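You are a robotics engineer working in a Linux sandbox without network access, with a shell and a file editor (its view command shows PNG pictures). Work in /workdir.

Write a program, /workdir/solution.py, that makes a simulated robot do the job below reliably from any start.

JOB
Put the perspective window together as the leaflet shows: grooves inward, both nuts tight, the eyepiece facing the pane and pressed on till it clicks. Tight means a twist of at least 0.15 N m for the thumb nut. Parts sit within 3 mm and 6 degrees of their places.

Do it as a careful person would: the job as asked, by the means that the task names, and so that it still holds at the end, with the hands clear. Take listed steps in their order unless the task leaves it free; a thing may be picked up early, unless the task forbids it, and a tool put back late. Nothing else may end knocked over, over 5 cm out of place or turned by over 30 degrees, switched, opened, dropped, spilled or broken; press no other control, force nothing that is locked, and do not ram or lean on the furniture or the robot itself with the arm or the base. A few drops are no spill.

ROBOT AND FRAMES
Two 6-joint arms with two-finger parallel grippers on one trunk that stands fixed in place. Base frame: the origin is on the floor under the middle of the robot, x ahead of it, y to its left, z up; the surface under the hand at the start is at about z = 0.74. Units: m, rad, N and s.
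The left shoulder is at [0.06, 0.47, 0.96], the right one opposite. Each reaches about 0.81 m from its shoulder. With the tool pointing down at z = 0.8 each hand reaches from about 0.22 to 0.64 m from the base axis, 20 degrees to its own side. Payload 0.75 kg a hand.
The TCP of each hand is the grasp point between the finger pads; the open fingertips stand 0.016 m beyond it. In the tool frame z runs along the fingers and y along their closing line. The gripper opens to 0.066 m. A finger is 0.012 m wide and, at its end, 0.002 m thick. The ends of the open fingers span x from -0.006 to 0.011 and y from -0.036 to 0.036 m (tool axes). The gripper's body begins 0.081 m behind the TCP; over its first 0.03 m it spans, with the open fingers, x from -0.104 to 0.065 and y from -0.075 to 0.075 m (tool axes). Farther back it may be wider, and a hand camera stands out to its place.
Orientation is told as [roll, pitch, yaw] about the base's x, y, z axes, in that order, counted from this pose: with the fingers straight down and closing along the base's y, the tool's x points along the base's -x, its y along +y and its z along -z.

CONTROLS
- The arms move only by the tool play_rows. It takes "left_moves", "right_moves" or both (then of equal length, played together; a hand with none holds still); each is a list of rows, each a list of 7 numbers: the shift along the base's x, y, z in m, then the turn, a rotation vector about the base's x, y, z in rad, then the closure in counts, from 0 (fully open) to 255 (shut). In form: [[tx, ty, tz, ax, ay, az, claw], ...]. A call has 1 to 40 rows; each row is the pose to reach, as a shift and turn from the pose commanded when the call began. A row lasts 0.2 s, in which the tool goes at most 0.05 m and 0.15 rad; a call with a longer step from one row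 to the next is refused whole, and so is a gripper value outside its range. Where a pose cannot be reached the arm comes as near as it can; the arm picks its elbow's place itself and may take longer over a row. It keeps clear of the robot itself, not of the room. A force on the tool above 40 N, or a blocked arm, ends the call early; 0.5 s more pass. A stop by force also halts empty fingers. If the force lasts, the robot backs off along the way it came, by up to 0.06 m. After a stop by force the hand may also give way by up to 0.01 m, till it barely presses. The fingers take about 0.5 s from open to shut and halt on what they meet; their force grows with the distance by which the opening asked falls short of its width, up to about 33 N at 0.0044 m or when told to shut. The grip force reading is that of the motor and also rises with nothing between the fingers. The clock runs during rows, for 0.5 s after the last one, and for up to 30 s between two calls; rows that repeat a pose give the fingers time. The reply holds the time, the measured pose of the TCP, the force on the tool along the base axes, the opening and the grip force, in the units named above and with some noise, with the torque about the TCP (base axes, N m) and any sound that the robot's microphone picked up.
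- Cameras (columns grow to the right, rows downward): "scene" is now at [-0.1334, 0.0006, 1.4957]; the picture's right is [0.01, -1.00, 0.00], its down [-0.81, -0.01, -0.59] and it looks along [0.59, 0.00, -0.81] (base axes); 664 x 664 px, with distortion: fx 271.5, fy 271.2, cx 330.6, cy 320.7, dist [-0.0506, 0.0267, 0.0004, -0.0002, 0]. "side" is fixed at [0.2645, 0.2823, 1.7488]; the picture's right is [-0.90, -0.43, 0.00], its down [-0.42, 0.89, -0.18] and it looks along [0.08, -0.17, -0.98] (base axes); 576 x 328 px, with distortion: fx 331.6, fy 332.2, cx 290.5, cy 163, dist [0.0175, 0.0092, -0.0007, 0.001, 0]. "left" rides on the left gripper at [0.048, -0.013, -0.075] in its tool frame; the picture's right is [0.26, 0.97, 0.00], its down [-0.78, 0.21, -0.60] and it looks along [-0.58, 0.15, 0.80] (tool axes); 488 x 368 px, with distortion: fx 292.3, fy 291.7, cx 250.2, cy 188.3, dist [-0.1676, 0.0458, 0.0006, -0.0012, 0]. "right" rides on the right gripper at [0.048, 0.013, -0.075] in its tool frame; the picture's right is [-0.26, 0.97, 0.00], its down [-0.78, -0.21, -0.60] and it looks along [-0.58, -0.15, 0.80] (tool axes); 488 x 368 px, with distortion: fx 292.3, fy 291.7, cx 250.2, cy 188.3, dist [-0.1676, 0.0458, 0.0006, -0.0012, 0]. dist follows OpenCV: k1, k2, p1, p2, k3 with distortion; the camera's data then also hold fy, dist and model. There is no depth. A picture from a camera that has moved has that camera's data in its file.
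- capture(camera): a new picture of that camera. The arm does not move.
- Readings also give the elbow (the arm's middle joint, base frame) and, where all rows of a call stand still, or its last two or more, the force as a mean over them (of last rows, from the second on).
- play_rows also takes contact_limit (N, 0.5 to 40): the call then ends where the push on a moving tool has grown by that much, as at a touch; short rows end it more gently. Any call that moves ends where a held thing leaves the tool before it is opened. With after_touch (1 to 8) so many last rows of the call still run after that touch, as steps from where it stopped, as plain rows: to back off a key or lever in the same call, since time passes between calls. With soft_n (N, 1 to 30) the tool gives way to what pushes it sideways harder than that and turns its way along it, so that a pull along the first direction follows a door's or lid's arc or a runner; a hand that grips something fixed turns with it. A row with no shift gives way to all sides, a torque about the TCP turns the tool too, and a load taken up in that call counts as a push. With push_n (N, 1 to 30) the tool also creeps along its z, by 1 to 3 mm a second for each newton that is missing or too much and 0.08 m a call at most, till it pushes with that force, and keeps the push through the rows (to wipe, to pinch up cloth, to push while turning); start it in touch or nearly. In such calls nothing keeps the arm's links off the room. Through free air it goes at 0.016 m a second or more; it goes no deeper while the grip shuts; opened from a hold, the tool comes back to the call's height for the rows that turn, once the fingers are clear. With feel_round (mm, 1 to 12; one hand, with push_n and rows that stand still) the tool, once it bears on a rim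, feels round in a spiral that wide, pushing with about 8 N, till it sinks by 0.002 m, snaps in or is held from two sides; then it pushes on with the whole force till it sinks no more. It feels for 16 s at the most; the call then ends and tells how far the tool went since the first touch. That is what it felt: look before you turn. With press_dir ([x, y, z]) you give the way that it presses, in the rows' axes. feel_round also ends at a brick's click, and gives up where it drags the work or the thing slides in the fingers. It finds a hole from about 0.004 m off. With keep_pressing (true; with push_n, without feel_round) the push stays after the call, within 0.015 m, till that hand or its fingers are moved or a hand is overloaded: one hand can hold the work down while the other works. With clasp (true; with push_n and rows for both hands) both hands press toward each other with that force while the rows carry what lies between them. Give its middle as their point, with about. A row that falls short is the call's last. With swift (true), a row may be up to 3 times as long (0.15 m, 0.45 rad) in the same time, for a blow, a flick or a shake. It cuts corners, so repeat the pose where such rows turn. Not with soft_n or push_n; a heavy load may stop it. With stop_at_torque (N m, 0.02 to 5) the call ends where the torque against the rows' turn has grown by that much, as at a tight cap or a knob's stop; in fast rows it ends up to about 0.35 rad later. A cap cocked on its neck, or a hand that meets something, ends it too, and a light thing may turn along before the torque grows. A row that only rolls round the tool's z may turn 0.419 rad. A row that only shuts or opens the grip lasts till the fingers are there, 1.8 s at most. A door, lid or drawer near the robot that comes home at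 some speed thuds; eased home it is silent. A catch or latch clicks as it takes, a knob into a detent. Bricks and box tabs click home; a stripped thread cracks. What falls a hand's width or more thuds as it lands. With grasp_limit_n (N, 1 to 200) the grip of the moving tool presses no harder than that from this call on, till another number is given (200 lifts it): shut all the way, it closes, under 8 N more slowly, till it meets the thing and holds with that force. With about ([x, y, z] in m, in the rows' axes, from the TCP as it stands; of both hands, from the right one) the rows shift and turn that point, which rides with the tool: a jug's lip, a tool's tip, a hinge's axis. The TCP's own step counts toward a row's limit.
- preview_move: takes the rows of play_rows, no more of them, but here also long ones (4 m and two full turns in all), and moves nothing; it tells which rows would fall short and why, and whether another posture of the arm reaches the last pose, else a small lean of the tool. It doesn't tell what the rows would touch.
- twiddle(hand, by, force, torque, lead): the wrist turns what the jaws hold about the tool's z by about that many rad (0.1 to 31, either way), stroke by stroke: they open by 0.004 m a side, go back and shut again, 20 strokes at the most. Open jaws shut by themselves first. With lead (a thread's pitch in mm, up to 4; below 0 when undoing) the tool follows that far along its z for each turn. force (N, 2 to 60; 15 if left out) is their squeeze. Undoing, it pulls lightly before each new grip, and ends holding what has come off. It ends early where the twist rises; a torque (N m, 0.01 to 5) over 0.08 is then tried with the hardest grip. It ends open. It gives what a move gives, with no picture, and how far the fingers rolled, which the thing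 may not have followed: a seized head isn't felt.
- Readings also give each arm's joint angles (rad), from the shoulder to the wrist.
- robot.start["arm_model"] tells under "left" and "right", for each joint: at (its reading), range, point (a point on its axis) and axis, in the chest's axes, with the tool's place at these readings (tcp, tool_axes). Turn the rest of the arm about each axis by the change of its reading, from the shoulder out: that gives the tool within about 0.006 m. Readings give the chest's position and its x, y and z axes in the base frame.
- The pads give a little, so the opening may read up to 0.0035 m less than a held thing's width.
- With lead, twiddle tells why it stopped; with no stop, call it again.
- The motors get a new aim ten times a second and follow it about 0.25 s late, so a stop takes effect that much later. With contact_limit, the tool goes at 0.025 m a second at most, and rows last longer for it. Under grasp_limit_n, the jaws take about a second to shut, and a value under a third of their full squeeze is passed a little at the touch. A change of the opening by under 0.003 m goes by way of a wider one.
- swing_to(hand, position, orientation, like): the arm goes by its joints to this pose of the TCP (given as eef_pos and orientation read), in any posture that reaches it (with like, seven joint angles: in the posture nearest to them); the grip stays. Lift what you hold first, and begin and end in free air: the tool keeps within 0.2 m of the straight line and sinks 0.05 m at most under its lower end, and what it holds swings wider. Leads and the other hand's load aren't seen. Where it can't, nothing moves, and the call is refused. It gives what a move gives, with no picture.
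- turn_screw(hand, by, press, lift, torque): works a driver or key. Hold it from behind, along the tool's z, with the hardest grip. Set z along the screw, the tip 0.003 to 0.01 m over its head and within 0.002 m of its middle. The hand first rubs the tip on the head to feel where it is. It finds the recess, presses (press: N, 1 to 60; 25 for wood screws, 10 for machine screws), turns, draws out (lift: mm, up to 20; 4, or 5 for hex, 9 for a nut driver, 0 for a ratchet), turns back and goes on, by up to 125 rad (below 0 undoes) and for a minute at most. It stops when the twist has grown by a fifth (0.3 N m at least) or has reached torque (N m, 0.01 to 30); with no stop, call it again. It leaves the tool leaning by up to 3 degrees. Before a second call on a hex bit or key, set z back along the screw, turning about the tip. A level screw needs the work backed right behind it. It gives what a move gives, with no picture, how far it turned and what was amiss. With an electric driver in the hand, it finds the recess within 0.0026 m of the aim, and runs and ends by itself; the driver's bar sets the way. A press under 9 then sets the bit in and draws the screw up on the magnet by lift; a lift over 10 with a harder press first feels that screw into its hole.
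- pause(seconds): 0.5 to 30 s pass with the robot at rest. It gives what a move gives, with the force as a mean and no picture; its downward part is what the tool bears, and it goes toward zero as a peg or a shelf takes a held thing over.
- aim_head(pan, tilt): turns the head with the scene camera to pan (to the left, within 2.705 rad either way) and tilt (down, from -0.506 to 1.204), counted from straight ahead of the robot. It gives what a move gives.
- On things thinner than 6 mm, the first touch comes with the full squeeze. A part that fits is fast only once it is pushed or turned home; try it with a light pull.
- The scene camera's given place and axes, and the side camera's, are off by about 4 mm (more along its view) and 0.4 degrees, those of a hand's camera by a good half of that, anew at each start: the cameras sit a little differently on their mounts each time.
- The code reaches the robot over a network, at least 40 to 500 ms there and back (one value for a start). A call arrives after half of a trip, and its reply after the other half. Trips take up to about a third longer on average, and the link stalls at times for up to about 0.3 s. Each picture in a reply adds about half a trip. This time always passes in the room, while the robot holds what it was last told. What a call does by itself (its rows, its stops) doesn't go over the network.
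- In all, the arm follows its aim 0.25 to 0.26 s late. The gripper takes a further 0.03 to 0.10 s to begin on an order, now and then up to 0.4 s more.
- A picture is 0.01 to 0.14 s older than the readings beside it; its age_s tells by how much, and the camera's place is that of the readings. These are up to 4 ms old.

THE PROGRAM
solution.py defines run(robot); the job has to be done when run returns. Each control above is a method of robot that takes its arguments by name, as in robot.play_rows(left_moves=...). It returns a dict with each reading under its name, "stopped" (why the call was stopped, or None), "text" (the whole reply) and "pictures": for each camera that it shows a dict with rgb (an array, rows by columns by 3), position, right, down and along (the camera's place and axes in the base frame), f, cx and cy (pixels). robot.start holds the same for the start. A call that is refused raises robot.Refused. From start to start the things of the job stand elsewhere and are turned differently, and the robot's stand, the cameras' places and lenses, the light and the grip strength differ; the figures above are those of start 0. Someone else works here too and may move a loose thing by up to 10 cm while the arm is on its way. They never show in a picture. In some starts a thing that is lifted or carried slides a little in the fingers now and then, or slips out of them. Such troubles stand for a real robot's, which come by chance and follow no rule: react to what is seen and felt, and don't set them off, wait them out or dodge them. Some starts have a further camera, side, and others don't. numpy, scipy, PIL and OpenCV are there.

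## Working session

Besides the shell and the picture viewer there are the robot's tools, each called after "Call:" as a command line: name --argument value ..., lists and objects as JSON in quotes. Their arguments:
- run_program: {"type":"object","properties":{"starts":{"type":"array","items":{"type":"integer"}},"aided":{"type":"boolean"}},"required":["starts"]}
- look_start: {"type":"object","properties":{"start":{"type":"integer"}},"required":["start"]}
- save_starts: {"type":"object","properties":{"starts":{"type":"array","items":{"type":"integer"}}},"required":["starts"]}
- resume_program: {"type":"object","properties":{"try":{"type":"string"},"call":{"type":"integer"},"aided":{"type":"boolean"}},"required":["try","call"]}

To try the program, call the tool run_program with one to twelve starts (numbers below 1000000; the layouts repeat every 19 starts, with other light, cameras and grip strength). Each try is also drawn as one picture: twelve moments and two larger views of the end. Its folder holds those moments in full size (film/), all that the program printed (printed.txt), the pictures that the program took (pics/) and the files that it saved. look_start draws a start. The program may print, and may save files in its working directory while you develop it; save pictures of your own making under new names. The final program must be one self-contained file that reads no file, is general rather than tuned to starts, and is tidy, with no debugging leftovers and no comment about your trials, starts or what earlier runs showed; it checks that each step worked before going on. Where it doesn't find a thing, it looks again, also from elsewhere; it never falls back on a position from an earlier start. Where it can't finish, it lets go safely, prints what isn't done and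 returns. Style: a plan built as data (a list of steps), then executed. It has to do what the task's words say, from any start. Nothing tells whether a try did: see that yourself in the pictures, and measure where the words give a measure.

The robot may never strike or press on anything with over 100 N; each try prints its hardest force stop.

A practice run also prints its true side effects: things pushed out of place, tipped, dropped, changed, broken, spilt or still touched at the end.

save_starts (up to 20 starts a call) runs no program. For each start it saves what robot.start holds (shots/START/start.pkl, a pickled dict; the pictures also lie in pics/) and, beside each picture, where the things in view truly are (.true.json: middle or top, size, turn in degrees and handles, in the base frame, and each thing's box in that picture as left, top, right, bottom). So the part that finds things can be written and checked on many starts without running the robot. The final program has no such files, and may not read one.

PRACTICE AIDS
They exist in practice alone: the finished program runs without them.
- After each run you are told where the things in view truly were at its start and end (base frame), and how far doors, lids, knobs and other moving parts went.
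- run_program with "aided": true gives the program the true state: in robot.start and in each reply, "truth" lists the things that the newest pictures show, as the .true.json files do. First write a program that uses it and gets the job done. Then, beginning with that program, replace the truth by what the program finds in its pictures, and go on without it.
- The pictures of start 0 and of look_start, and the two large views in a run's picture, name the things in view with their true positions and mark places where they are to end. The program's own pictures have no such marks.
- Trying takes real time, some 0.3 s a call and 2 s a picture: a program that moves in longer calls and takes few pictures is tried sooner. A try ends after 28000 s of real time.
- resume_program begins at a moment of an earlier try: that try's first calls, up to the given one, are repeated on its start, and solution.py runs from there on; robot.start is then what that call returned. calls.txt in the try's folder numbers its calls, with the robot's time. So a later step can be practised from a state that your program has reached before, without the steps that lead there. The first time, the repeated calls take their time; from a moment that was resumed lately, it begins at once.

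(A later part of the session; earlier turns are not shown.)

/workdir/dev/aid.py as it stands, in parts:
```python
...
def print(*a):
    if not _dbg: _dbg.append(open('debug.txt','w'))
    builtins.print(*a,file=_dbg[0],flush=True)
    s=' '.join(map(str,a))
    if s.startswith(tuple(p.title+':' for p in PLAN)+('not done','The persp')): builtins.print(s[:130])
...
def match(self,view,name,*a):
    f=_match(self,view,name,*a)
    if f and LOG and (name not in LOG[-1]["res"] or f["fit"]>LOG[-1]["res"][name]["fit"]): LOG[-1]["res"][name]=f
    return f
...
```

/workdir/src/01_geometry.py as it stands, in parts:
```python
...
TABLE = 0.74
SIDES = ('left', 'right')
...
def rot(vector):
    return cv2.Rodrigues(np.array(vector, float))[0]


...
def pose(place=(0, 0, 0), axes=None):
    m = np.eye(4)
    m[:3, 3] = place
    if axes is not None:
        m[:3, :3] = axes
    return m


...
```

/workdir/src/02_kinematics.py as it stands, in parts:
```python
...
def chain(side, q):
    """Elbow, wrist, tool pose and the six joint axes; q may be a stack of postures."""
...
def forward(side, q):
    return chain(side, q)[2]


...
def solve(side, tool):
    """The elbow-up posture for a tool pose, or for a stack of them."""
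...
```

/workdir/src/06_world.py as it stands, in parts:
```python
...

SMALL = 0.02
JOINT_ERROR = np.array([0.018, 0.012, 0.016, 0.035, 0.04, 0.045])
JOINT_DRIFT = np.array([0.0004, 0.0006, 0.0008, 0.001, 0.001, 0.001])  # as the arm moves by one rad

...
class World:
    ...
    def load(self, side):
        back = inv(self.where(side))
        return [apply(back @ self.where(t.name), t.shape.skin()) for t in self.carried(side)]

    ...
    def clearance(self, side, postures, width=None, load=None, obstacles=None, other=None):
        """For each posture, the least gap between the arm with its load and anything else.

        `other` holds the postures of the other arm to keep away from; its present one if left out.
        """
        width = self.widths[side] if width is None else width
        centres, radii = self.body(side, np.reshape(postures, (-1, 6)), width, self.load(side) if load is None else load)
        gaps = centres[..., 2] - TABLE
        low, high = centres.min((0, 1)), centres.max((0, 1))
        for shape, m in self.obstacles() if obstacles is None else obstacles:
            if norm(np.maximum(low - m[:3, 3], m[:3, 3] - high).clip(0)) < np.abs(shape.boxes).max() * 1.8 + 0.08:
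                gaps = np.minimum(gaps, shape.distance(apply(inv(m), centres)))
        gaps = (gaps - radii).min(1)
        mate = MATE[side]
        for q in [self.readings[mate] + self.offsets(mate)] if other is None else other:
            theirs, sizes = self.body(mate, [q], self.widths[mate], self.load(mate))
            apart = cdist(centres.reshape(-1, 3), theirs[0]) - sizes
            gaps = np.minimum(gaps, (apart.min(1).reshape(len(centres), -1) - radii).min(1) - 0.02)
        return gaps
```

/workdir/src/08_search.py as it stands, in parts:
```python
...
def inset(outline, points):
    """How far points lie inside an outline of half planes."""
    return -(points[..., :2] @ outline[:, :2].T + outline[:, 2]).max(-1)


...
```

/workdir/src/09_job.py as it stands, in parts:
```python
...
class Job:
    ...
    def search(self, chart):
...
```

View /workdir/runs/042_start168/film.png

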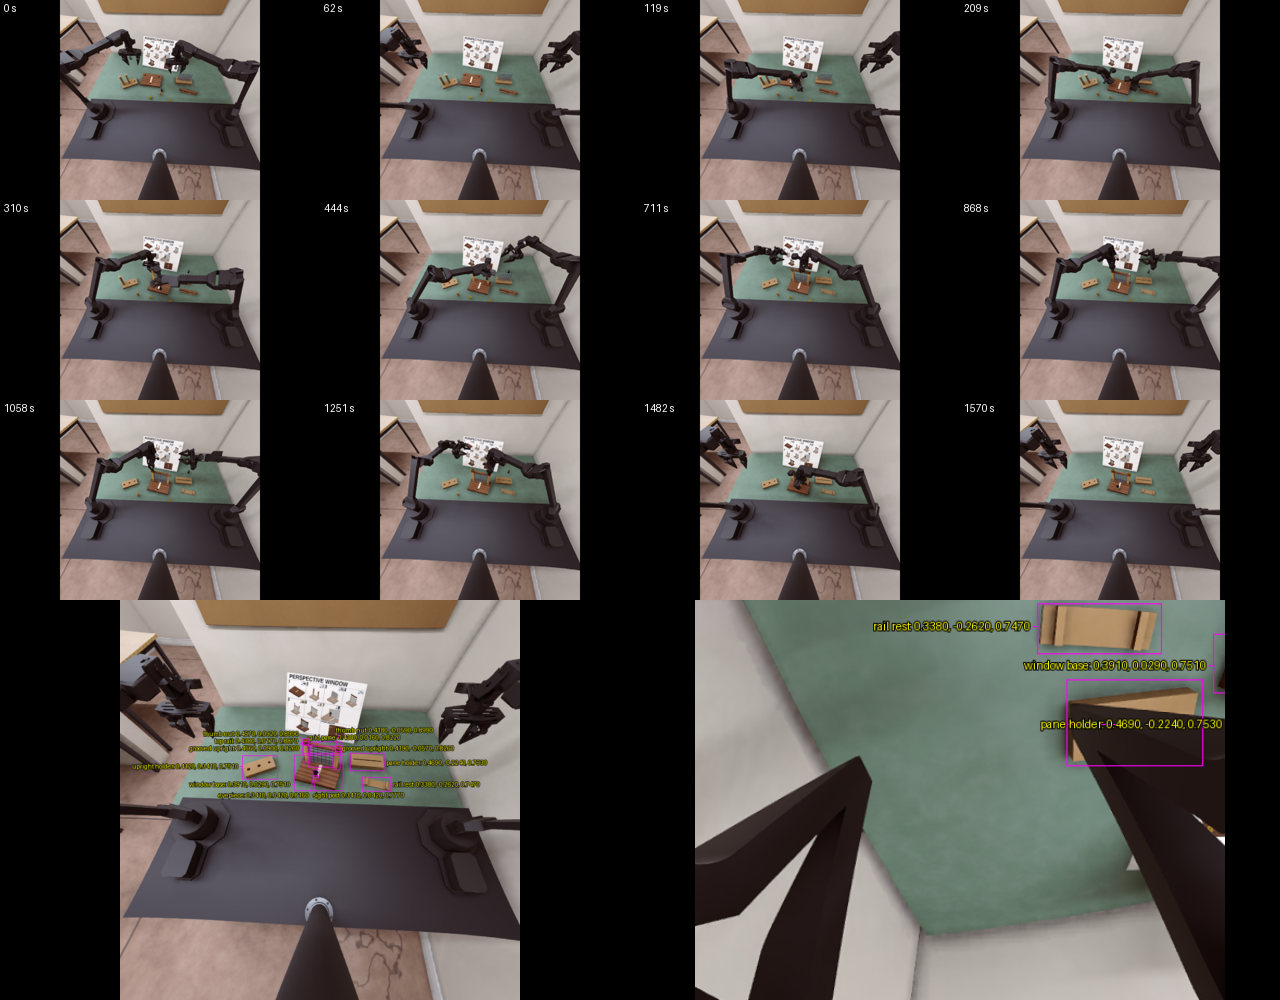

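```bash
cd /workdir && python - <<'P'
from dev.plan1 import *
import glob,pickle
for st in range(19):
    job=mk(st); out=[]
    for x in (0.4,0.6,0.8):
        g=np.c_[np.full(400,x),np.linspace(-1,1,400)]; ys=g[inset(job.table,g)>0,1]; out.append(f'{ys.min():.2f} {ys.max():.2f}' if len(ys) else '-')
    g=np.c_[np.linspace(0,1.5,400),np.zeros(400)]; xs=g[inset(job.table,g)>0,0]
    print(st,' | '.join(out),f'x {xs.min():.2f} {xs.max():.2f}')
# excursions over all rows of recent runs
for run in sorted(glob.glob('runs/042*')):
    C=pickle.load(open(run+'/calls.pkl','rb')); out=''
    for s in SIDES:
        E=[];H=[];last=None
        for c in C:
            if s+'_moves' in c['kw'] and last is not None:
                m=forward(s,last); T=np.array([pose(m[:3,3]+r[:3],rot(r[3:6])@m[:3,:3]) for r in c['kw'][s+'_moves']]); e,w,t,_=chain(s,solve(s,T)); E+=list(e); H+=list(t[:,:3,3])+list(w)
            if c['aim'][s].shape: last=c['aim'][s]
        E,H=np.array(E),np.array(H); out+=f" {s[0]} elbow y {abs(E[:,1]).max():.2f} x {E[:,0].min():.2f} hand y {abs(H[:,1]).max():.2f} x {H[:,0].min():.2f} {H[:,0].max():.2f} z {H[:,2].max():.2f}"
    print(run[9:],out)
P
```

```text
0 -0.61 0.74 | -0.61 0.74 | -0.61 0.74 x 0.24 0.89
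1 -0.71 0.73 | -0.71 0.70 | -0.63 0.68 x 0.23 0.88
2 -0.66 0.71 | -0.66 0.71 | -0.58 0.71 x 0.33 0.89
3 -0.67 0.71 | -0.56 0.71 | -0.04 0.62 x 0.32 0.81
4 -0.75 0.63 | -0.75 0.63 | -0.75 0.63 x 0.28 0.89
5 -0.61 0.74 | -0.59 0.74 | -0.46 0.74 x 0.23 0.89
6 -0.75 0.63 | -0.75 0.63 | -0.68 0.63 x 0.24 0.89
7 -0.66 0.72 | -0.66 0.72 | -0.52 0.72 x 0.29 0.88
8 -0.66 0.72 | -0.61 0.72 | -0.45 0.71 x 0.23 0.89
9 -0.65 0.73 | -0.65 0.73 | 0.08 0.57 x 0.28 0.79
10 -0.71 0.67 | -0.71 0.67 | -0.52 0.67 x 0.28 0.87
11 -0.71 0.73 | -0.71 0.71 | -0.57 0.68 x 0.24 0.89
12 -0.71 0.66 | -0.71 0.62 | -0.71 0.44 x 0.23 0.88
13 -0.65 0.72 | -0.65 0.71 | -0.64 0.71 x 0.27 0.89
14 -0.71 0.67 | -0.71 0.67 | -0.71 0.67 x 0.24 0.89
15 -0.67 0.71 | -0.67 0.71 | -0.47 0.70 x 0.23 0.85
16 -0.65 0.71 | -0.63 0.71 | -0.46 0.71 x 0.21 0.88
17 -0.75 0.56 | -0.75 0.56 | -0.38 0.35 x 0.22 0.81
18 -0.72 0.67 | -0.72 0.67 | -0.72 0.67 x 0.24 0.89
start122  l elbow y 0.49 x 0.00 hand y 0.51 x 0.23 0.55 z 1.34 r elbow y 0.48 x 0.01 hand y 0.42 x 0.21 0.55 z 1.29
start136  l elbow y 0.58 x 0.00 hand y 0.66 x 0.20 0.67 z 1.30 r elbow y 0.48 x 0.00 hand y 0.42 x 0.16 0.63 z 1.31
start142  l elbow y 0.49 x 0.00 hand y 0.52 x 0.29 0.59 z 1.31 r elbow y 0.48 x 0.00 hand y 0.43 x 0.06 0.60 z 1.54
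start147  l elbow y 0.49 x 0.00 hand y 0.43 x -0.01 0.61 z 1.34 r elbow y 0.50 x 0.00 hand y 0.43 x 0.18 0.50 z 1.29
start152  l elbow y 0.49 x 0.00 hand y 0.49 x 0.02 0.61 z 1.31 r elbow y 0.53 x 0.00 hand y 0.42 x 0.11 0.57 z 1.35
start154  l elbow y 0.54 x 0.00 hand y 0.71 x 0.17 0.61 z 1.29 r elbow y 0.48 x 0.01 hand y 0.42 x 0.24 0.60 z 1.35
start159  l elbow y 0.49 x 0.00 hand y 0.52 x 0.04 0.62 z 1.34 r elbow y 0.52 x 0.00 hand y 0.42 x 0.17 0.54 z 1.39
start162  l elbow y 0.51 x -0.01 hand y 0.46 x 0.03 0.60 z 1.48 r elbow y 0.59 x 0.00 hand y 0.70 x 0.06 0.64 z 1.29
start164  l elbow y 0.55 x 0.00 hand y 0.42 x 0.02 0.54 z 1.32 r elbow y 0.56 x -0.01 hand y 0.42 x 0.09 0.63 z 1.30
start165  l elbow y 0.48 x 0.00 hand y 0.42 x 0.28 0.57 z 1.32 r elbow y 0.49 x 0.00 hand y 0.43 x 0.11 0.52 z 1.39
start168  l elbow y 0.49 x 0.01 hand y 0.43 x 0.11 0.61 z 1.31 r elbow y 0.65 x -0.03 hand y 0.42 x 0.09 0.62 z 1.39
start169  l elbow y 0.48 x 0.00 hand y 0.42 x 0.24 0.54 z 1.31 r elbow y 0.56 x 0.01 hand y 0.56 x 0.05 0.54 z 1.47
```

```bash
cd /workdir && python - <<'P'
from dev.ed import *
sub('06','''        gaps = centres[..., 2] - TABLE
        low, high''','''        gaps = np.minimum(centres[..., 2] - TABLE, SIDE_ROOM - abs(centres[..., 1]))
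        low, high''')
sub('06','SMALL = 0.02\n','SMALL = 0.02\nSIDE_ROOM = 0.62  # a wall may stand this near to either side\n')
P
cat > dev/tries.py <<'P'
import re,glob,pickle,sys
for run in sorted(sum((glob.glob(f'/workdir/runs/{a}*') for a in sys.argv[1:]),[])):
    out=[]; n=0; prev=False; hold=''
    for l in open(f'{run}/debug.txt',errors='ignore'):
        at=l.startswith('     at')
        if at and not prev: n+=1
        prev=at
        if l.startswith('carry'): w=l.split(); hold=[x for x in w if x in('left','right')][0][0]+re.search(r'\[ ?(\S+)',l)[1]
        if l.startswith('**'):
            m=re.match(r'\*\* (.*) (True|False)',l)
            if any(k in m[1] for k in('stand the','slide','lay','press','start')): out.append(f"{m[1].split()[2][:4]}({hold}){n}{'' if m[2]=='True' else '!'}")
            n=0
    c=pickle.load(open(f'{run}/calls.pkl','rb')); g=max(e['r']['left_gripper_force'] for e in c)
    print(run[18:],g,' '.join(out))
P
python dev/tries.py 042; sed -n '/checkpoint 2/,/checkpoint 3/p' runs/042_start165/debug.txt | cut -c1-100 | head -90
```

```text
start122 26.7 firs(l-0.6)2 seco(l0.)2 pane(r-0.)4 rail(r0.)2 firs(l-0.5)1 seco(l0.1)1 post(l0.)2 eyep(r0.)1
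start136 27.8 firs(l-0.1)2 seco(l0.)2 pane(r0.4)4 rail(r0.3)2 firs(l-0.)1 seco(l-0.)1 post(l0.3)3 eyep(r-0.6)2
start142 22.8 firs(l-0.3)2 seco(l0.)1! seco(l0.)2 pane(r0.3)4 rail(r0.3)2 firs(l-0.1)1 seco(l0.)1 post(l0.3)2 eyep(r0.3)2
start147 27.8 firs(l-0.)2 seco(l0.)2 pane(r-0.1)4 rail(r-0.)2 firs(l-0.2)1 seco(l-0.1)1 post(r0.)2 eyep(r-0.)2
start152 33.7 firs(l-0.)3 seco(l0.)5! seco(l0.)2 pane(r0.4)4 rail(r-0.4)2 firs(l-0.)1 seco(l0.)1 post(l-0.)3 eyep(r-0.7)2
start154 33.7 firs(l-0.4)2 seco(l0.)2 pane(r0.4)4 rail(r0.3)2 firs(l0.1)1 seco(l0.4)1 post(l0.)4 eyep(r-0.7)2
start159 33.9 firs(l-0.)2 seco(l0.)2 pane(r0.6)4 rail(r-0.4)2 firs(l0.)1 seco(l0.)1 post(r0.)2 eyep(r-0.4)2
start162 27.7 firs(l-0.)2 seco(l0.)2 pane(r0.3)4 rail(r-0.1)2 firs(r-0.1)0! firs(l-0.4)1 seco(l0.)1 post(r0.1)2 eyep(r-0.1)2
start164 33.9 firs(l-0.4)2 seco(l0.)2 pane(r-0.)4 rail(r-0.1)2 firs(l0.1)1 seco(l-0.)1 post(r0.1)2 eyep(r-0.)2
start165 28.8 firs(l-0.3)5! firs(l-0.3)2 seco(l-0.6)2 pane(r0.4)0! pane(r0.4)4 rail(r0.3)2 firs(l-0.)1 seco(l0.6)1 post(l-0.)2 eyep(l-0.)2
start168 33.9 firs(l0.)2 seco(l0.)0! seco(l-0.)2 pane(r0.4)4 rail(r-0.3)2 firs(l0.)1 seco(r0.1)1 post(l0.)3 eyep(r-0.1)2
start169 31.8 firs(l0.)2 seco(l-0.4)2 pane(r0.3)4 rail(r-0.3)3 firs(l-0.)1 seco(r-0.)1 post(l0.)2 eyep(l0.)1
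== checkpoint 2 call 51 t 143.0
carry upright 2 left 0.16 [-0.3  0.  -1. ]
upright 2:0.70/2 base:0.60/0 [-2.9 -2.7 18.6] [-114.1  113.6   -4. ] [0.2 0.2 0.2 1.9 2.8 3.7]
     at [-3.8 -4.  14. ] [-115.4  117.6    8.7] 
     at [-1.2 -3.9 14.2] [-119.5  118.     1.5] 
     at [ 0.4 -3.8 13.6] [-119.   115.4   -6.7] 
     at [ 1.9 -3.7 13.7] [-113.1  108.     0.5] 
     at [ 1.4 -4.5 13.6] [-116.8  108.9    2. ] 
     at [-0.2 -4.1 13.3] [-121.8  113.4   -5.7] 
     at [-0.1 -3.6 13.2] [-119.7  113.8    5.3] 
     at [-0.7 -2.1 13.5] [-118.6  115.     2. ] 
     at [-1.  -1.1 13.2] [-116.3  116.4   -5.7] 
upright 2:0.75/1 base:0.62/0 [-3.3 -1.6 19.8] [-112.8  118.5   -1.2] [0.2 0.2 0.2 1.8 2.8 3.7]
upright 2:0.71/0 base:0.63/0 [-4.3 -1.9 17.5] [-109.9  118.6   -0.6] [0.2 0.2 0.2 1.7 3.  3.4]
upright 2:0.74/0 base:0.63/0 [-3.  -1.6 18.4] [-105.4  112.5   -1.7] [0.2 0.2 0.2 1.6 2.7 3.3]
     at [-4.2 -4.1 14.5] [-115.7  120.5    3.3] 
     at [-2.7 -3.9 14.3] [-114.7  111.6    1.6] 
     at [-2.2 -3.4 14.4] [-117.   118.    -6.2] 
     at [-0.4 -2.7 14.4] [-117.4  116.7   -0.3] 
     at [ 1.1 -2.4 14.4] [-112.8  108.6    1.7] 
     at [-0.  -4.  14.2] [-120.7  114.    -7.2] 
     at [-0.2 -4.  14.2] [-120.1  116.7   -0.4] 
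     at [ 0.2 -3.5 14. ] [-119.2  114.6    0.2] 
     at [-0.1 -2.7 13.8] [-115.8  116.4    5. ] 
     at [ 0.6 -1.1 13.7] [-110.7  113.8   -1.7] 
upright 2:0.74/0 base:0.62/0 [-4.8 -1.8 19. ] [-109.   122.6    1.2] [0.2 0.2 0.2 1.7 2.7 3.6]
upright 2:0.71/0 base:0.61/0 [-3.5 -1.5 17. ] [-107.2  115.8   -1.4] [0.2 0.2 0.2 1.6 2.7 3.4]
upright 2:0.70/0 base:0.62/0 [-4.4 -2.7 18.8] [-108.4  117.1    1.7] [0.2 0.2 0.2 1.6 2.7 3.4]
     at [-4.3 -4.9 14.1] [-118.3  120.6    2.8] 
     at [-2.9 -3.1 14.3] [-117.7  121.1   -6.2] 
     at [-0.5 -3.5 14.4] [-119.2  115.6    2.8] 
     at [ 0.7 -3.8 14.4] [-118.   113.8   -1.6] 
     at [ 1.  -3.9 14.3] [-118.   111.8   -0.7] 
     at [ 1.8 -4.  14.1] [-116.6  108.4    6.6] 
     at [ 0.4 -3.8 14.2] [-118.2  113.6    2.4] 
     at [ 0.7 -3.1 14.1] [-116.3  111.7    1.8] 
     at [ 0.9 -2.  13.6] [-113.5  110.6    2.9] 
upright 2:0.69/1 base:0.62/0 [-4.  -2.7 17.8] [-111.4  120.2    2.7] [0.2 0.2 0.2 1.6 2.5 3.6]
     at [-4.1 -4.6 14.2] [-120.9  117.5   -0.4] 
     at [-2.3 -4.1 14.3] [-122.6  125.6   -2.7] 
     at [-1.3 -3.9 14. ] [-116.5  121.1    6.5] 
     at [-0. -4. 14.] [-117.7  114.7   -4.3] 
     at [ 1.2 -5.7 13.9] [-121.2  111.     7.2] 
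     at [ 0.8 -6.1 13.8] [-126.7  114.3    1.6] 
     at [ 1.3 -4.6 13.7] [-120.8  112.5   -0.8] 
     at [ 2.4 -3.2 13.4] [-114.6  109.1    8.5] 
     at [ 2.1 -2.3 13.4] [-111.5  110.3    4.9] 
upright 2:0.72/2 base:0.62/0 [-2.8 -2.3 19.5] [-113.3  117.     0.4] [0.2 0.2 0.2 1.6 2.4 3.7]
     at [-6.2 -4.6 14.5] [-119.3  125.7    1.3] 
     at [-5.8 -4.5 14.3] [-117.2  120.7    0.8] 
     at [-2.7 -4.2 14.5] [-122.5  121.2   -8.2] 
     at [ 0.8 -4.4 14.1] [-117.5  115.4    6.4] 
     at [ 3.4 -5.5 13.7] [-116.7  109.    -5. ] 
     at [ 1.8 -6.1 13.9] [-119.   109.7    0.5] 
     at [ 1.7 -6.2 13.8] [-121.5  109.2    9.8] 
     at [ 2.1 -6.  13.7] [-123.1  109.5    3.1] 
     at [ 1.7 -5.4 13.6] [-122.8  111.8   -1.8] 
     at [ 0.5 -2.6 13.5] [-110.1  117.3   13. ] 
stand the first upright in the base: the upright 2 does not enter
** stand the first upright in the base False base [379.   4.] -90 est [  -0.5   -0.8 3136.5] real 65
== checkpoint 2 call 176 t 405.4
upright 2:0.69/6 base:0.89/1 [ 2.9 -3.5 18.5] [-110.9 -117.9    0.7] [0.3 0.1 0.2 1.6 2.7 3.5]
     at [ 3.  -1.2 13.3] [-109.5 -115.6    0.5] 
     at [ 2.2 -0.8 13.3] [-105.7 -117.2   -4.7] 
     at [-3.1 -0.3 11.9] [-106.7 -109.5    0.7] 
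     at [-4.6 -0.4 12. ] [-105.8 -101.7    4.2] 
     at [-7.2 -0.5  7.4] [-111.9  -89.1   -8. ] 
     at [-9.6  1.3  6.9] [-3.3 -1.4  7.6] 
upright 2:0.79/2 base:0.89/1 [0.5 0.4 6.7] [  -4.  -102.1    3. ] [0.3 0.2 0.2 1.7 3.3 4.1]
   ends [0.5 0.4 7.4 0.5 0.4 7.4]
     at [0.1 0.4 0.9] [ 2.7 -1.6 -0.4] 
     at [ 2.5 -0.5  0.7] [-7.8 -8.1  6.4] 
     at [ 2.6 -0.2  0.6] [-4.1 -2.9  4.8] 
   sits upright 2:0.80/0 base:0.91/0 [-0.1 -0.  -0.2  1.8 -7.   5.9] [ 0.5  0.2  0.4  3.5 10.3  9.6]
** stand the first upright in the base True base [379.   4.] -90 est [-1.6  0.8 -2.8] first upright 
== checkpoint 3 call 214 t 491.8
```

```bash
cd /workdir && wc -l src/*.py && ls runs | tail -30
```

```text
   130 src/01_geometry.py
    68 src/02_kinematics.py
   126 src/03_shape.py
   113 src/04_parts.py
   133 src/05_view.py
   228 src/06_world.py
   192 src/07_arm.py
   115 src/08_search.py
   251 src/09_job.py
   197 src/10_hands.py
   314 src/11_fitting.py
   260 src/12_layout.py
   140 src/13_plan.py
  2267 total
036_start127
036_start128
037_start115
038_start136
038_start137
038_start138
038_start139
038_start140
038_start141
038_start142
038_start143
038_start145
038_start147
038_start148
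038_start149
039_start147
040_start147
041_start122
042_start122
042_start136
042_start142
042_start147
042_start152
042_start154
042_start159
042_start162
042_start164
042_start165
042_start168
042_start169
```

```bash
cd /workdir && cat src/09_job.py
```

```text
THINGS = ('leaflet', 'base', 'upright holder', 'pane holder', 'rail rest', 'rail', 'upright 1', 'upright 2', 'pane',
          'nut 1', 'nut 2', 'post', 'eyepiece')
KIT = {'upright 1': ('upright holder', flat(0, 0, 0.008, -np.pi / 2)), 'pane': ('pane holder', flat(0, 0, 0.006)),
       'upright 2': ('upright holder', flat(-0.055, 0, 0.008, -np.pi / 2)), 'rail': ('rail rest', flat(0, 0, 0.014))}
GUESSES = {'base': turned(2), 'upright': turned(4), 'post': turned(6, np.pi / 2), 'eyepiece': turned(10, np.pi)}
CREEP = (0.0015, 0.0001, 0.0015, 0.002, 0.025, 0.002)
SLIDE = (0.005, 0.0005, 0.012, 0.015, 0.1, 0.01)
SHOVE = (0.012, 0.012, 0, 0, 0, 0.1)
LOOKOUTS = [(spot, turn) for turn in (0.0, 0.8, -0.8) for spot in
            ((0.52, 0.36), (0.52, 0.08), (0.32, 0.15), (0.33, 0.45), (0.56, -0.12), (0.34, -0.1), (0.5, -0.4))]
PARKED = {'left': (0.3, 0.42, 1.08), 'right': (0.3, -0.42, 1.08)}


class Job:
    def __init__(self, robot):
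        self.robot, self.world = robot, World(THINGS)
        self.arms = {side: Arm(self, side) for side in SIDES}
        self.shaken, self.table, self.dismissed = set(), None, []
        self.fitted, self.proud = {}, {}  # for each filled seat its part, and how far that still has to go down
        self.done, self.failures, self.upset = set(), Counter(), False
        self.chance, self.setbacks, self.clicks = np.random.default_rng(0), 0, 0
        for name, (holder, m) in KIT.items():
            self.world.put(name, holder, m, (0.001, 0.001, 0.0003, 0.008, 0.008, 0.015))
        self.note(robot.start)
        self.lens_bias, self.views = {}, {side: View(side, robot.start['pictures'][side]) for side in SIDES}
        for side in SIDES:
            tool, given = forward(side, self.world.readings[side]), self.views[side].given
            self.world.mounts[side] = pose(LENS[side], tool[:3, :3].T @ given[:3, :3])
            self.lens_bias[side] = given[:3, 3] - apply(tool, LENS[side])
        for arm in self.arms.values():
            arm.relax()

    def whim(self, shape=None):
        """Chance costs that grow with the failures of a step, so that it is not tried the same way each time."""
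        return self.chance.random(shape) * 0.3 * self.setbacks

    def note(self, reply):
        self.reply = reply
        for side in SIDES:
            axes = Rotation.from_euler('xyz', reply[side + '_orientation']).as_matrix() @ FINGERS_DOWN
            self.read(side, pose(reply[side + '_eef_pos'], axes))
            self.world.widths[side] = reply[side + '_width']

    def read(self, side, tool):
        q = solve(side, tool)
        moved = abs(q - self.world.readings.get(side, q))
        self.world.loosen(side, np.sqrt(np.maximum(moved, moved[:5].max())) * JOINT_DRIFT)
        self.world.readings[side] = q

    def call(self, control, **arguments):
        reply = getattr(self.robot, control)(**arguments)
        self.note(reply)
        self.clicks += 'snap' in str(reply.get('heard'))
        for arm in self.arms.values():
            arm.adrift |= bool(reply['stopped'])
        self.shaken |= {side for side in SIDES if side + '_moves' in arguments or arguments.get('hand') == side}
        return reply

    def picture(self, camera):
        return self.take_in(camera, self.robot.capture(camera=camera)['pictures'][camera])

    def take_in(self, camera, picture):
        view = View(camera, picture)
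        if camera in SIDES:
            self.read(camera, pose(-self.lens_bias[camera]) @ view.given @ inv(self.world.mounts[camera]))
        self.world.new_picture()
        return view

    def follow(self, view, thing, share=1.0, closely=False):
        """Matches a thing against a picture and takes that in. A close look also tries its other turns."""
        world, turns = self.world, GUESSES.get(thing.kind, turned(1))[:None if closely else 1]
        if thing.vague and not closely:
            return None
        if closely and thing.parent is None:
            world.loosen(thing.name, (0.002, 0.002, 0, 0, 0, 0.1 if len(turns) > 4 else 0.01))
        tried = [(world.match(view, thing.name, turn), turn, 0.03 * (k == 0)) for k, turn in enumerate(turns)]
        found, turn, _ = max(tried, key=lambda t: merit(t[0]) + t[2] if t[0] else -1)
        if found and found['spread'] > 5 and thing.parent not in SIDES and (share < 0.55 or found['fit'] < 0.5):
            return None
        if found and thing.parent in SIDES and (found['fit'] < 0.65 or not thing.small):
            found = self.widely(view, thing, found, world.where(thing.parent), SLIDE, 0.72 if thing.small else 0.6)
        elif found and thing.parent is None and not thing.vague and found['fit'] < 0.65 and share > 0.55:
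            if found['count'] > 0.55 * len(view.outline(thing.shape, found['pose'], ())[0]):
                found = self.widely(view, thing, found, world.where(thing.name), SHOVE, 0.7, turn)
        if not recognised(found) or found['surprise'] > 14 and thing.name in self.fitted.values():
            return None
        thing.vague = False
        world.turn(thing.name, turn)
        world.accept(view, thing.name, found)
        return found

    def widely(self, view, thing, found, about, sigma, least, turn=np.eye(4)):
        """A thing may have slid or been shoved; the match that allows for it is taken where it is clearly better."""
        world, cov = self.world, self.world.cov.copy()
        world.unsettle(thing.name, about, sigma)
        moved = world.match(view, thing.name, turn)
        if recognised(moved) and moved['fit'] > max(found['fit'] + 0.08, least):
            print('   MOVED', thing.name, between(inv(world.eye(view)[0]) @ world.where(thing.name) @ turn, moved['pose']) * 1000, round(found['fit'], 2), round(moved['fit'], 2))  # dev
            return moved
        world.cov = cov
        return found

    def chart(self, view):
        chart = Chart(view, self.world.eye(view)[0])
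        for side in SIDES:
            balls, own = hand_balls(self.world.widths[side]), side == view.camera
            points = balls[:, None, :3] + balls[:, None, 3:] * np.vstack([np.eye(3), -np.eye(3)])
            parts = np.where(balls[:, 2] < -0.07, 0, np.sign(balls[:, 1]))
            for part in (1, -1) if own else (1, -1, 0):
                chart.cover(apply(self.world.where(side), points[parts == part].reshape(-1, 3)), 0.003 if own else 0.02)
            elbow, wrist, tool, _ = chain(side, self.arms[side].joints)
            for a, b in () if own else ((SHOULDER[side], elbow), (elbow, wrist), (wrist, apply(tool, -0.12 * UP))):
                chart.cover(np.linspace(a, b, 8), 0.06)
        return chart

    def gone(self, chart, thing):
        """Whether the bare table shows where a thing should be."""
        world = self.world
        if thing.parent in SIDES or thing.kind in ('pane', 'leaflet'):
            return False
        m, jac = world.relative(world.eye(chart.view), world.frame(thing.name))
        blur = np.sqrt(np.trace((jac @ world.cov @ jac.T)[:3, :3]) / 2) + norm(m[:3, 3]) / chart.view.focal[0]
        return chart.bare(apply(world.where(thing.name), thing.core)) > 0.15 + 3 * blur / np.median(np.ptp(thing.core, axis=0))

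    def find(self, chart, name):
        """Searches a picture for a missing thing with what rides on it."""
        world, view, thing = self.world, chart.view, self.world.things[name]
        group = [(t, inv(world.where(name)) @ world.where(t.name)) for t in world.things.values() if t is thing or t.parent == name]
        options, sigma = [], (0.005, 0.005, 0.0002, 0.002, 0.002, 0.06)
        for m, score in chart.search(sorted(group, key=lambda member: member[0] is not thing), self.table):
            world.put(name, None, m, sigma)
            found = world.match(view, name)
            options.append((score + (merit(found) if found else 0), m))
        world.lose(name)
        score, m = max(options, key=lambda option: option[0], default=(0, None))
        if score > (0.7 if view.camera == 'scene' else 0.95 if thing.small else 1.4):
            world.put(name, None, m, sigma)
            thing.vague = thing.kind in ('post', 'eyepiece')
            self.follow(view, thing)
        return [round(float(o[0]), 2) for o in options]  # dev

    def search(self, chart):
        world, covered = self.world, set()
        if self.table is None:
            self.table = chart.patch('table').equations
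            world.put('leaflet', None, chart.leaflet(self.table), np.zeros(6))
        for points in self.dismissed:
            chart.cover(points, 0.003)
        for name in world.unfound():
            chart.back = inv(world.eye(chart.view)[0])
            for thing in set(world.known()) - covered:
                covered.add(thing)
                for box in thing.shape.boxes:
                    chart.cover(apply(world.where(thing.name), list(itertools.product(*zip(*box)))), 0.003)
            self.find(chart, name)

    def look(self, camera, closely=None, overview=False):
        """Takes a picture, follows the known things in it and searches it for the missing ones.

        Gives the matches of those that were recognised. In an overview the large things have to be among them.
        """
        world, view = self.world, self.picture(camera)
        while self.shaken:
            side = self.shaken.pop()
            for thing in world.carried(side):
                world.unsettle(thing.name, world.where(side), CREEP)
        shares = world.in_sight(view)
        plainest = sorted(shares, key=lambda t: (t.parent in SIDES, t.parent is not None, -shares[t] ** 2 * len(t.shape.marks)))
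        seen = {t.name: self.follow(view, t, shares[t], t.name == closely) for t in plainest if shares[t] > 0.1}
        seen = {name: found for name, found in seen.items() if found}
        chart, at_work = self.chart(view), not overview and not world.missing()
        gone = [t.name for t in world.known() if chart.reliable and t.name not in seen and self.gone(chart, t)]
        if overview:
            gone += [t.name for t in shares if t.parent is None and not t.small and shares[t] > 0.7 and t.name not in seen]
        for name in {name if world.root(name) in seen else world.root(name) for name in gone}:
            self.lose(name)
        if gone and at_work:
            raise Trouble('the %s is not where it was' % gone[0])
        if chart.reliable:
            self.search(chart)
        return seen

    def lose(self, name):
        self.world.lose(name)
        self.fitted = {seat: part for seat, part in self.fitted.items() if part != name}

    def survey(self):
        """Looks over the table from the head, sets the hands' cameras by the base, and looks on till nothing is missing."""
        world = self.world
        for side in SIDES:
            self.park(side)
        self.look('scene', overview=True)
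        for side in SIDES:
            if world.things['base'].found and not world.carried(side):
                self.park(MATE[side])
                if not any('base' in self.inspect(side, 'base', side, closely=True, afresh=k > 0) for k in range(3)):
                    raise Trouble('the base is not recognised')
                self.inspect(side, 'base', side)
        for (x, y), turn in LOOKOUTS:
            if not world.missing():
                return
            side, spot = 'left' if y > 0 else 'right', np.array([x, y, TABLE])
            postures = self.viewpoints(side, spot, (0.3, 0.36), [turn])
            postures = postures[forward(side, postures)[:, 2, 3] > TABLE + 0.2]
            if len(postures):
                self.park(MATE[side])
                self.arms[side].travel(forward(side, postures[strain(postures).argmin()]), tail=(0, 0))
                self.look(side)
        if world.missing():
            raise Trouble('cannot find the ' + ' and the '.join(world.missing()))

    def park(self, side):
        if norm(self.arms[side].tool[:3, 3] - PARKED[side]) > 0.06:
            self.arms[side].travel(pose(PARKED[side], tool_axes(0.0)), tail=())

    def go(self, side, target, claw=0):
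        """Travels to a pose; the other arm makes way if it has to."""
        goal = solve(side, target)
        if self.world.clearance(side, goal, obstacles=())[0] < 0.015 or self.arms[side].route(goal, detours=0) is None:
            self.park(MATE[side])
        self.arms[side].travel(target, claw)

    def viewpoints(self, side, spot, distances=(0.15, 0.2, 0.26, 0.34), turns=np.arange(-1.5, 1.6, 0.5)):
        """Postures from which a hand's camera looks at a spot."""
        mount, toward, tools = self.world.mount(side), bearing(spot - SHOULDER[side]), []
        for turn, lean in itertools.product(turns, (-0.3, 0.0, 0.3, 0.6)):
            for axes in (tool_axes(toward + turn, lean), tool_axes(toward + turn + np.pi, -lean - 0.9)):
                ray = axes @ mount[:3, :3] @ [0, -0.2, 1]
                tools += [pose(spot - ray / norm(ray) * far - axes @ mount[:3, 3], axes) for far in distances]
        postures = solve(side, np.array(tools))
        return postures[slack(postures) > 0.03]

    def inspect(self, side, name, against, spot=(0, 0, 0), other=None, closely=False, afresh=False):
        """Looks at a spot of a thing from where that tells most about its pose against a hand or another thing."""
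        world, arm = self.world, self.arms[side]
        postures = np.vstack([arm.joints, self.viewpoints(side, apply(world.where(name), spot))])
        postures = postures[world.clearance(side, postures, other=other) > 0.025]
        if afresh:
            postures = postures[norm(postures - arm.joints) > 0.4]
        postures = postures[::1 + len(postures) // 60]
        costs = [np.sqrt(world.foresee(self.views[side], q, name, against) @ [1, 1, 0.3, 0.002, 0.002, 0.002])
                 * (1 + 0.06 * norm(q - arm.joints)) for q in postures]
        for q in postures[np.argsort(costs)[:8]]:
            there = abs(q - arm.joints).max() < 1e-6
            if there or arm.route(q) is not None:
                if not there:
                    arm.travel(forward(side, q), tail=(0, 0))
                return self.look(side, name if closely else None)
        return {}
```

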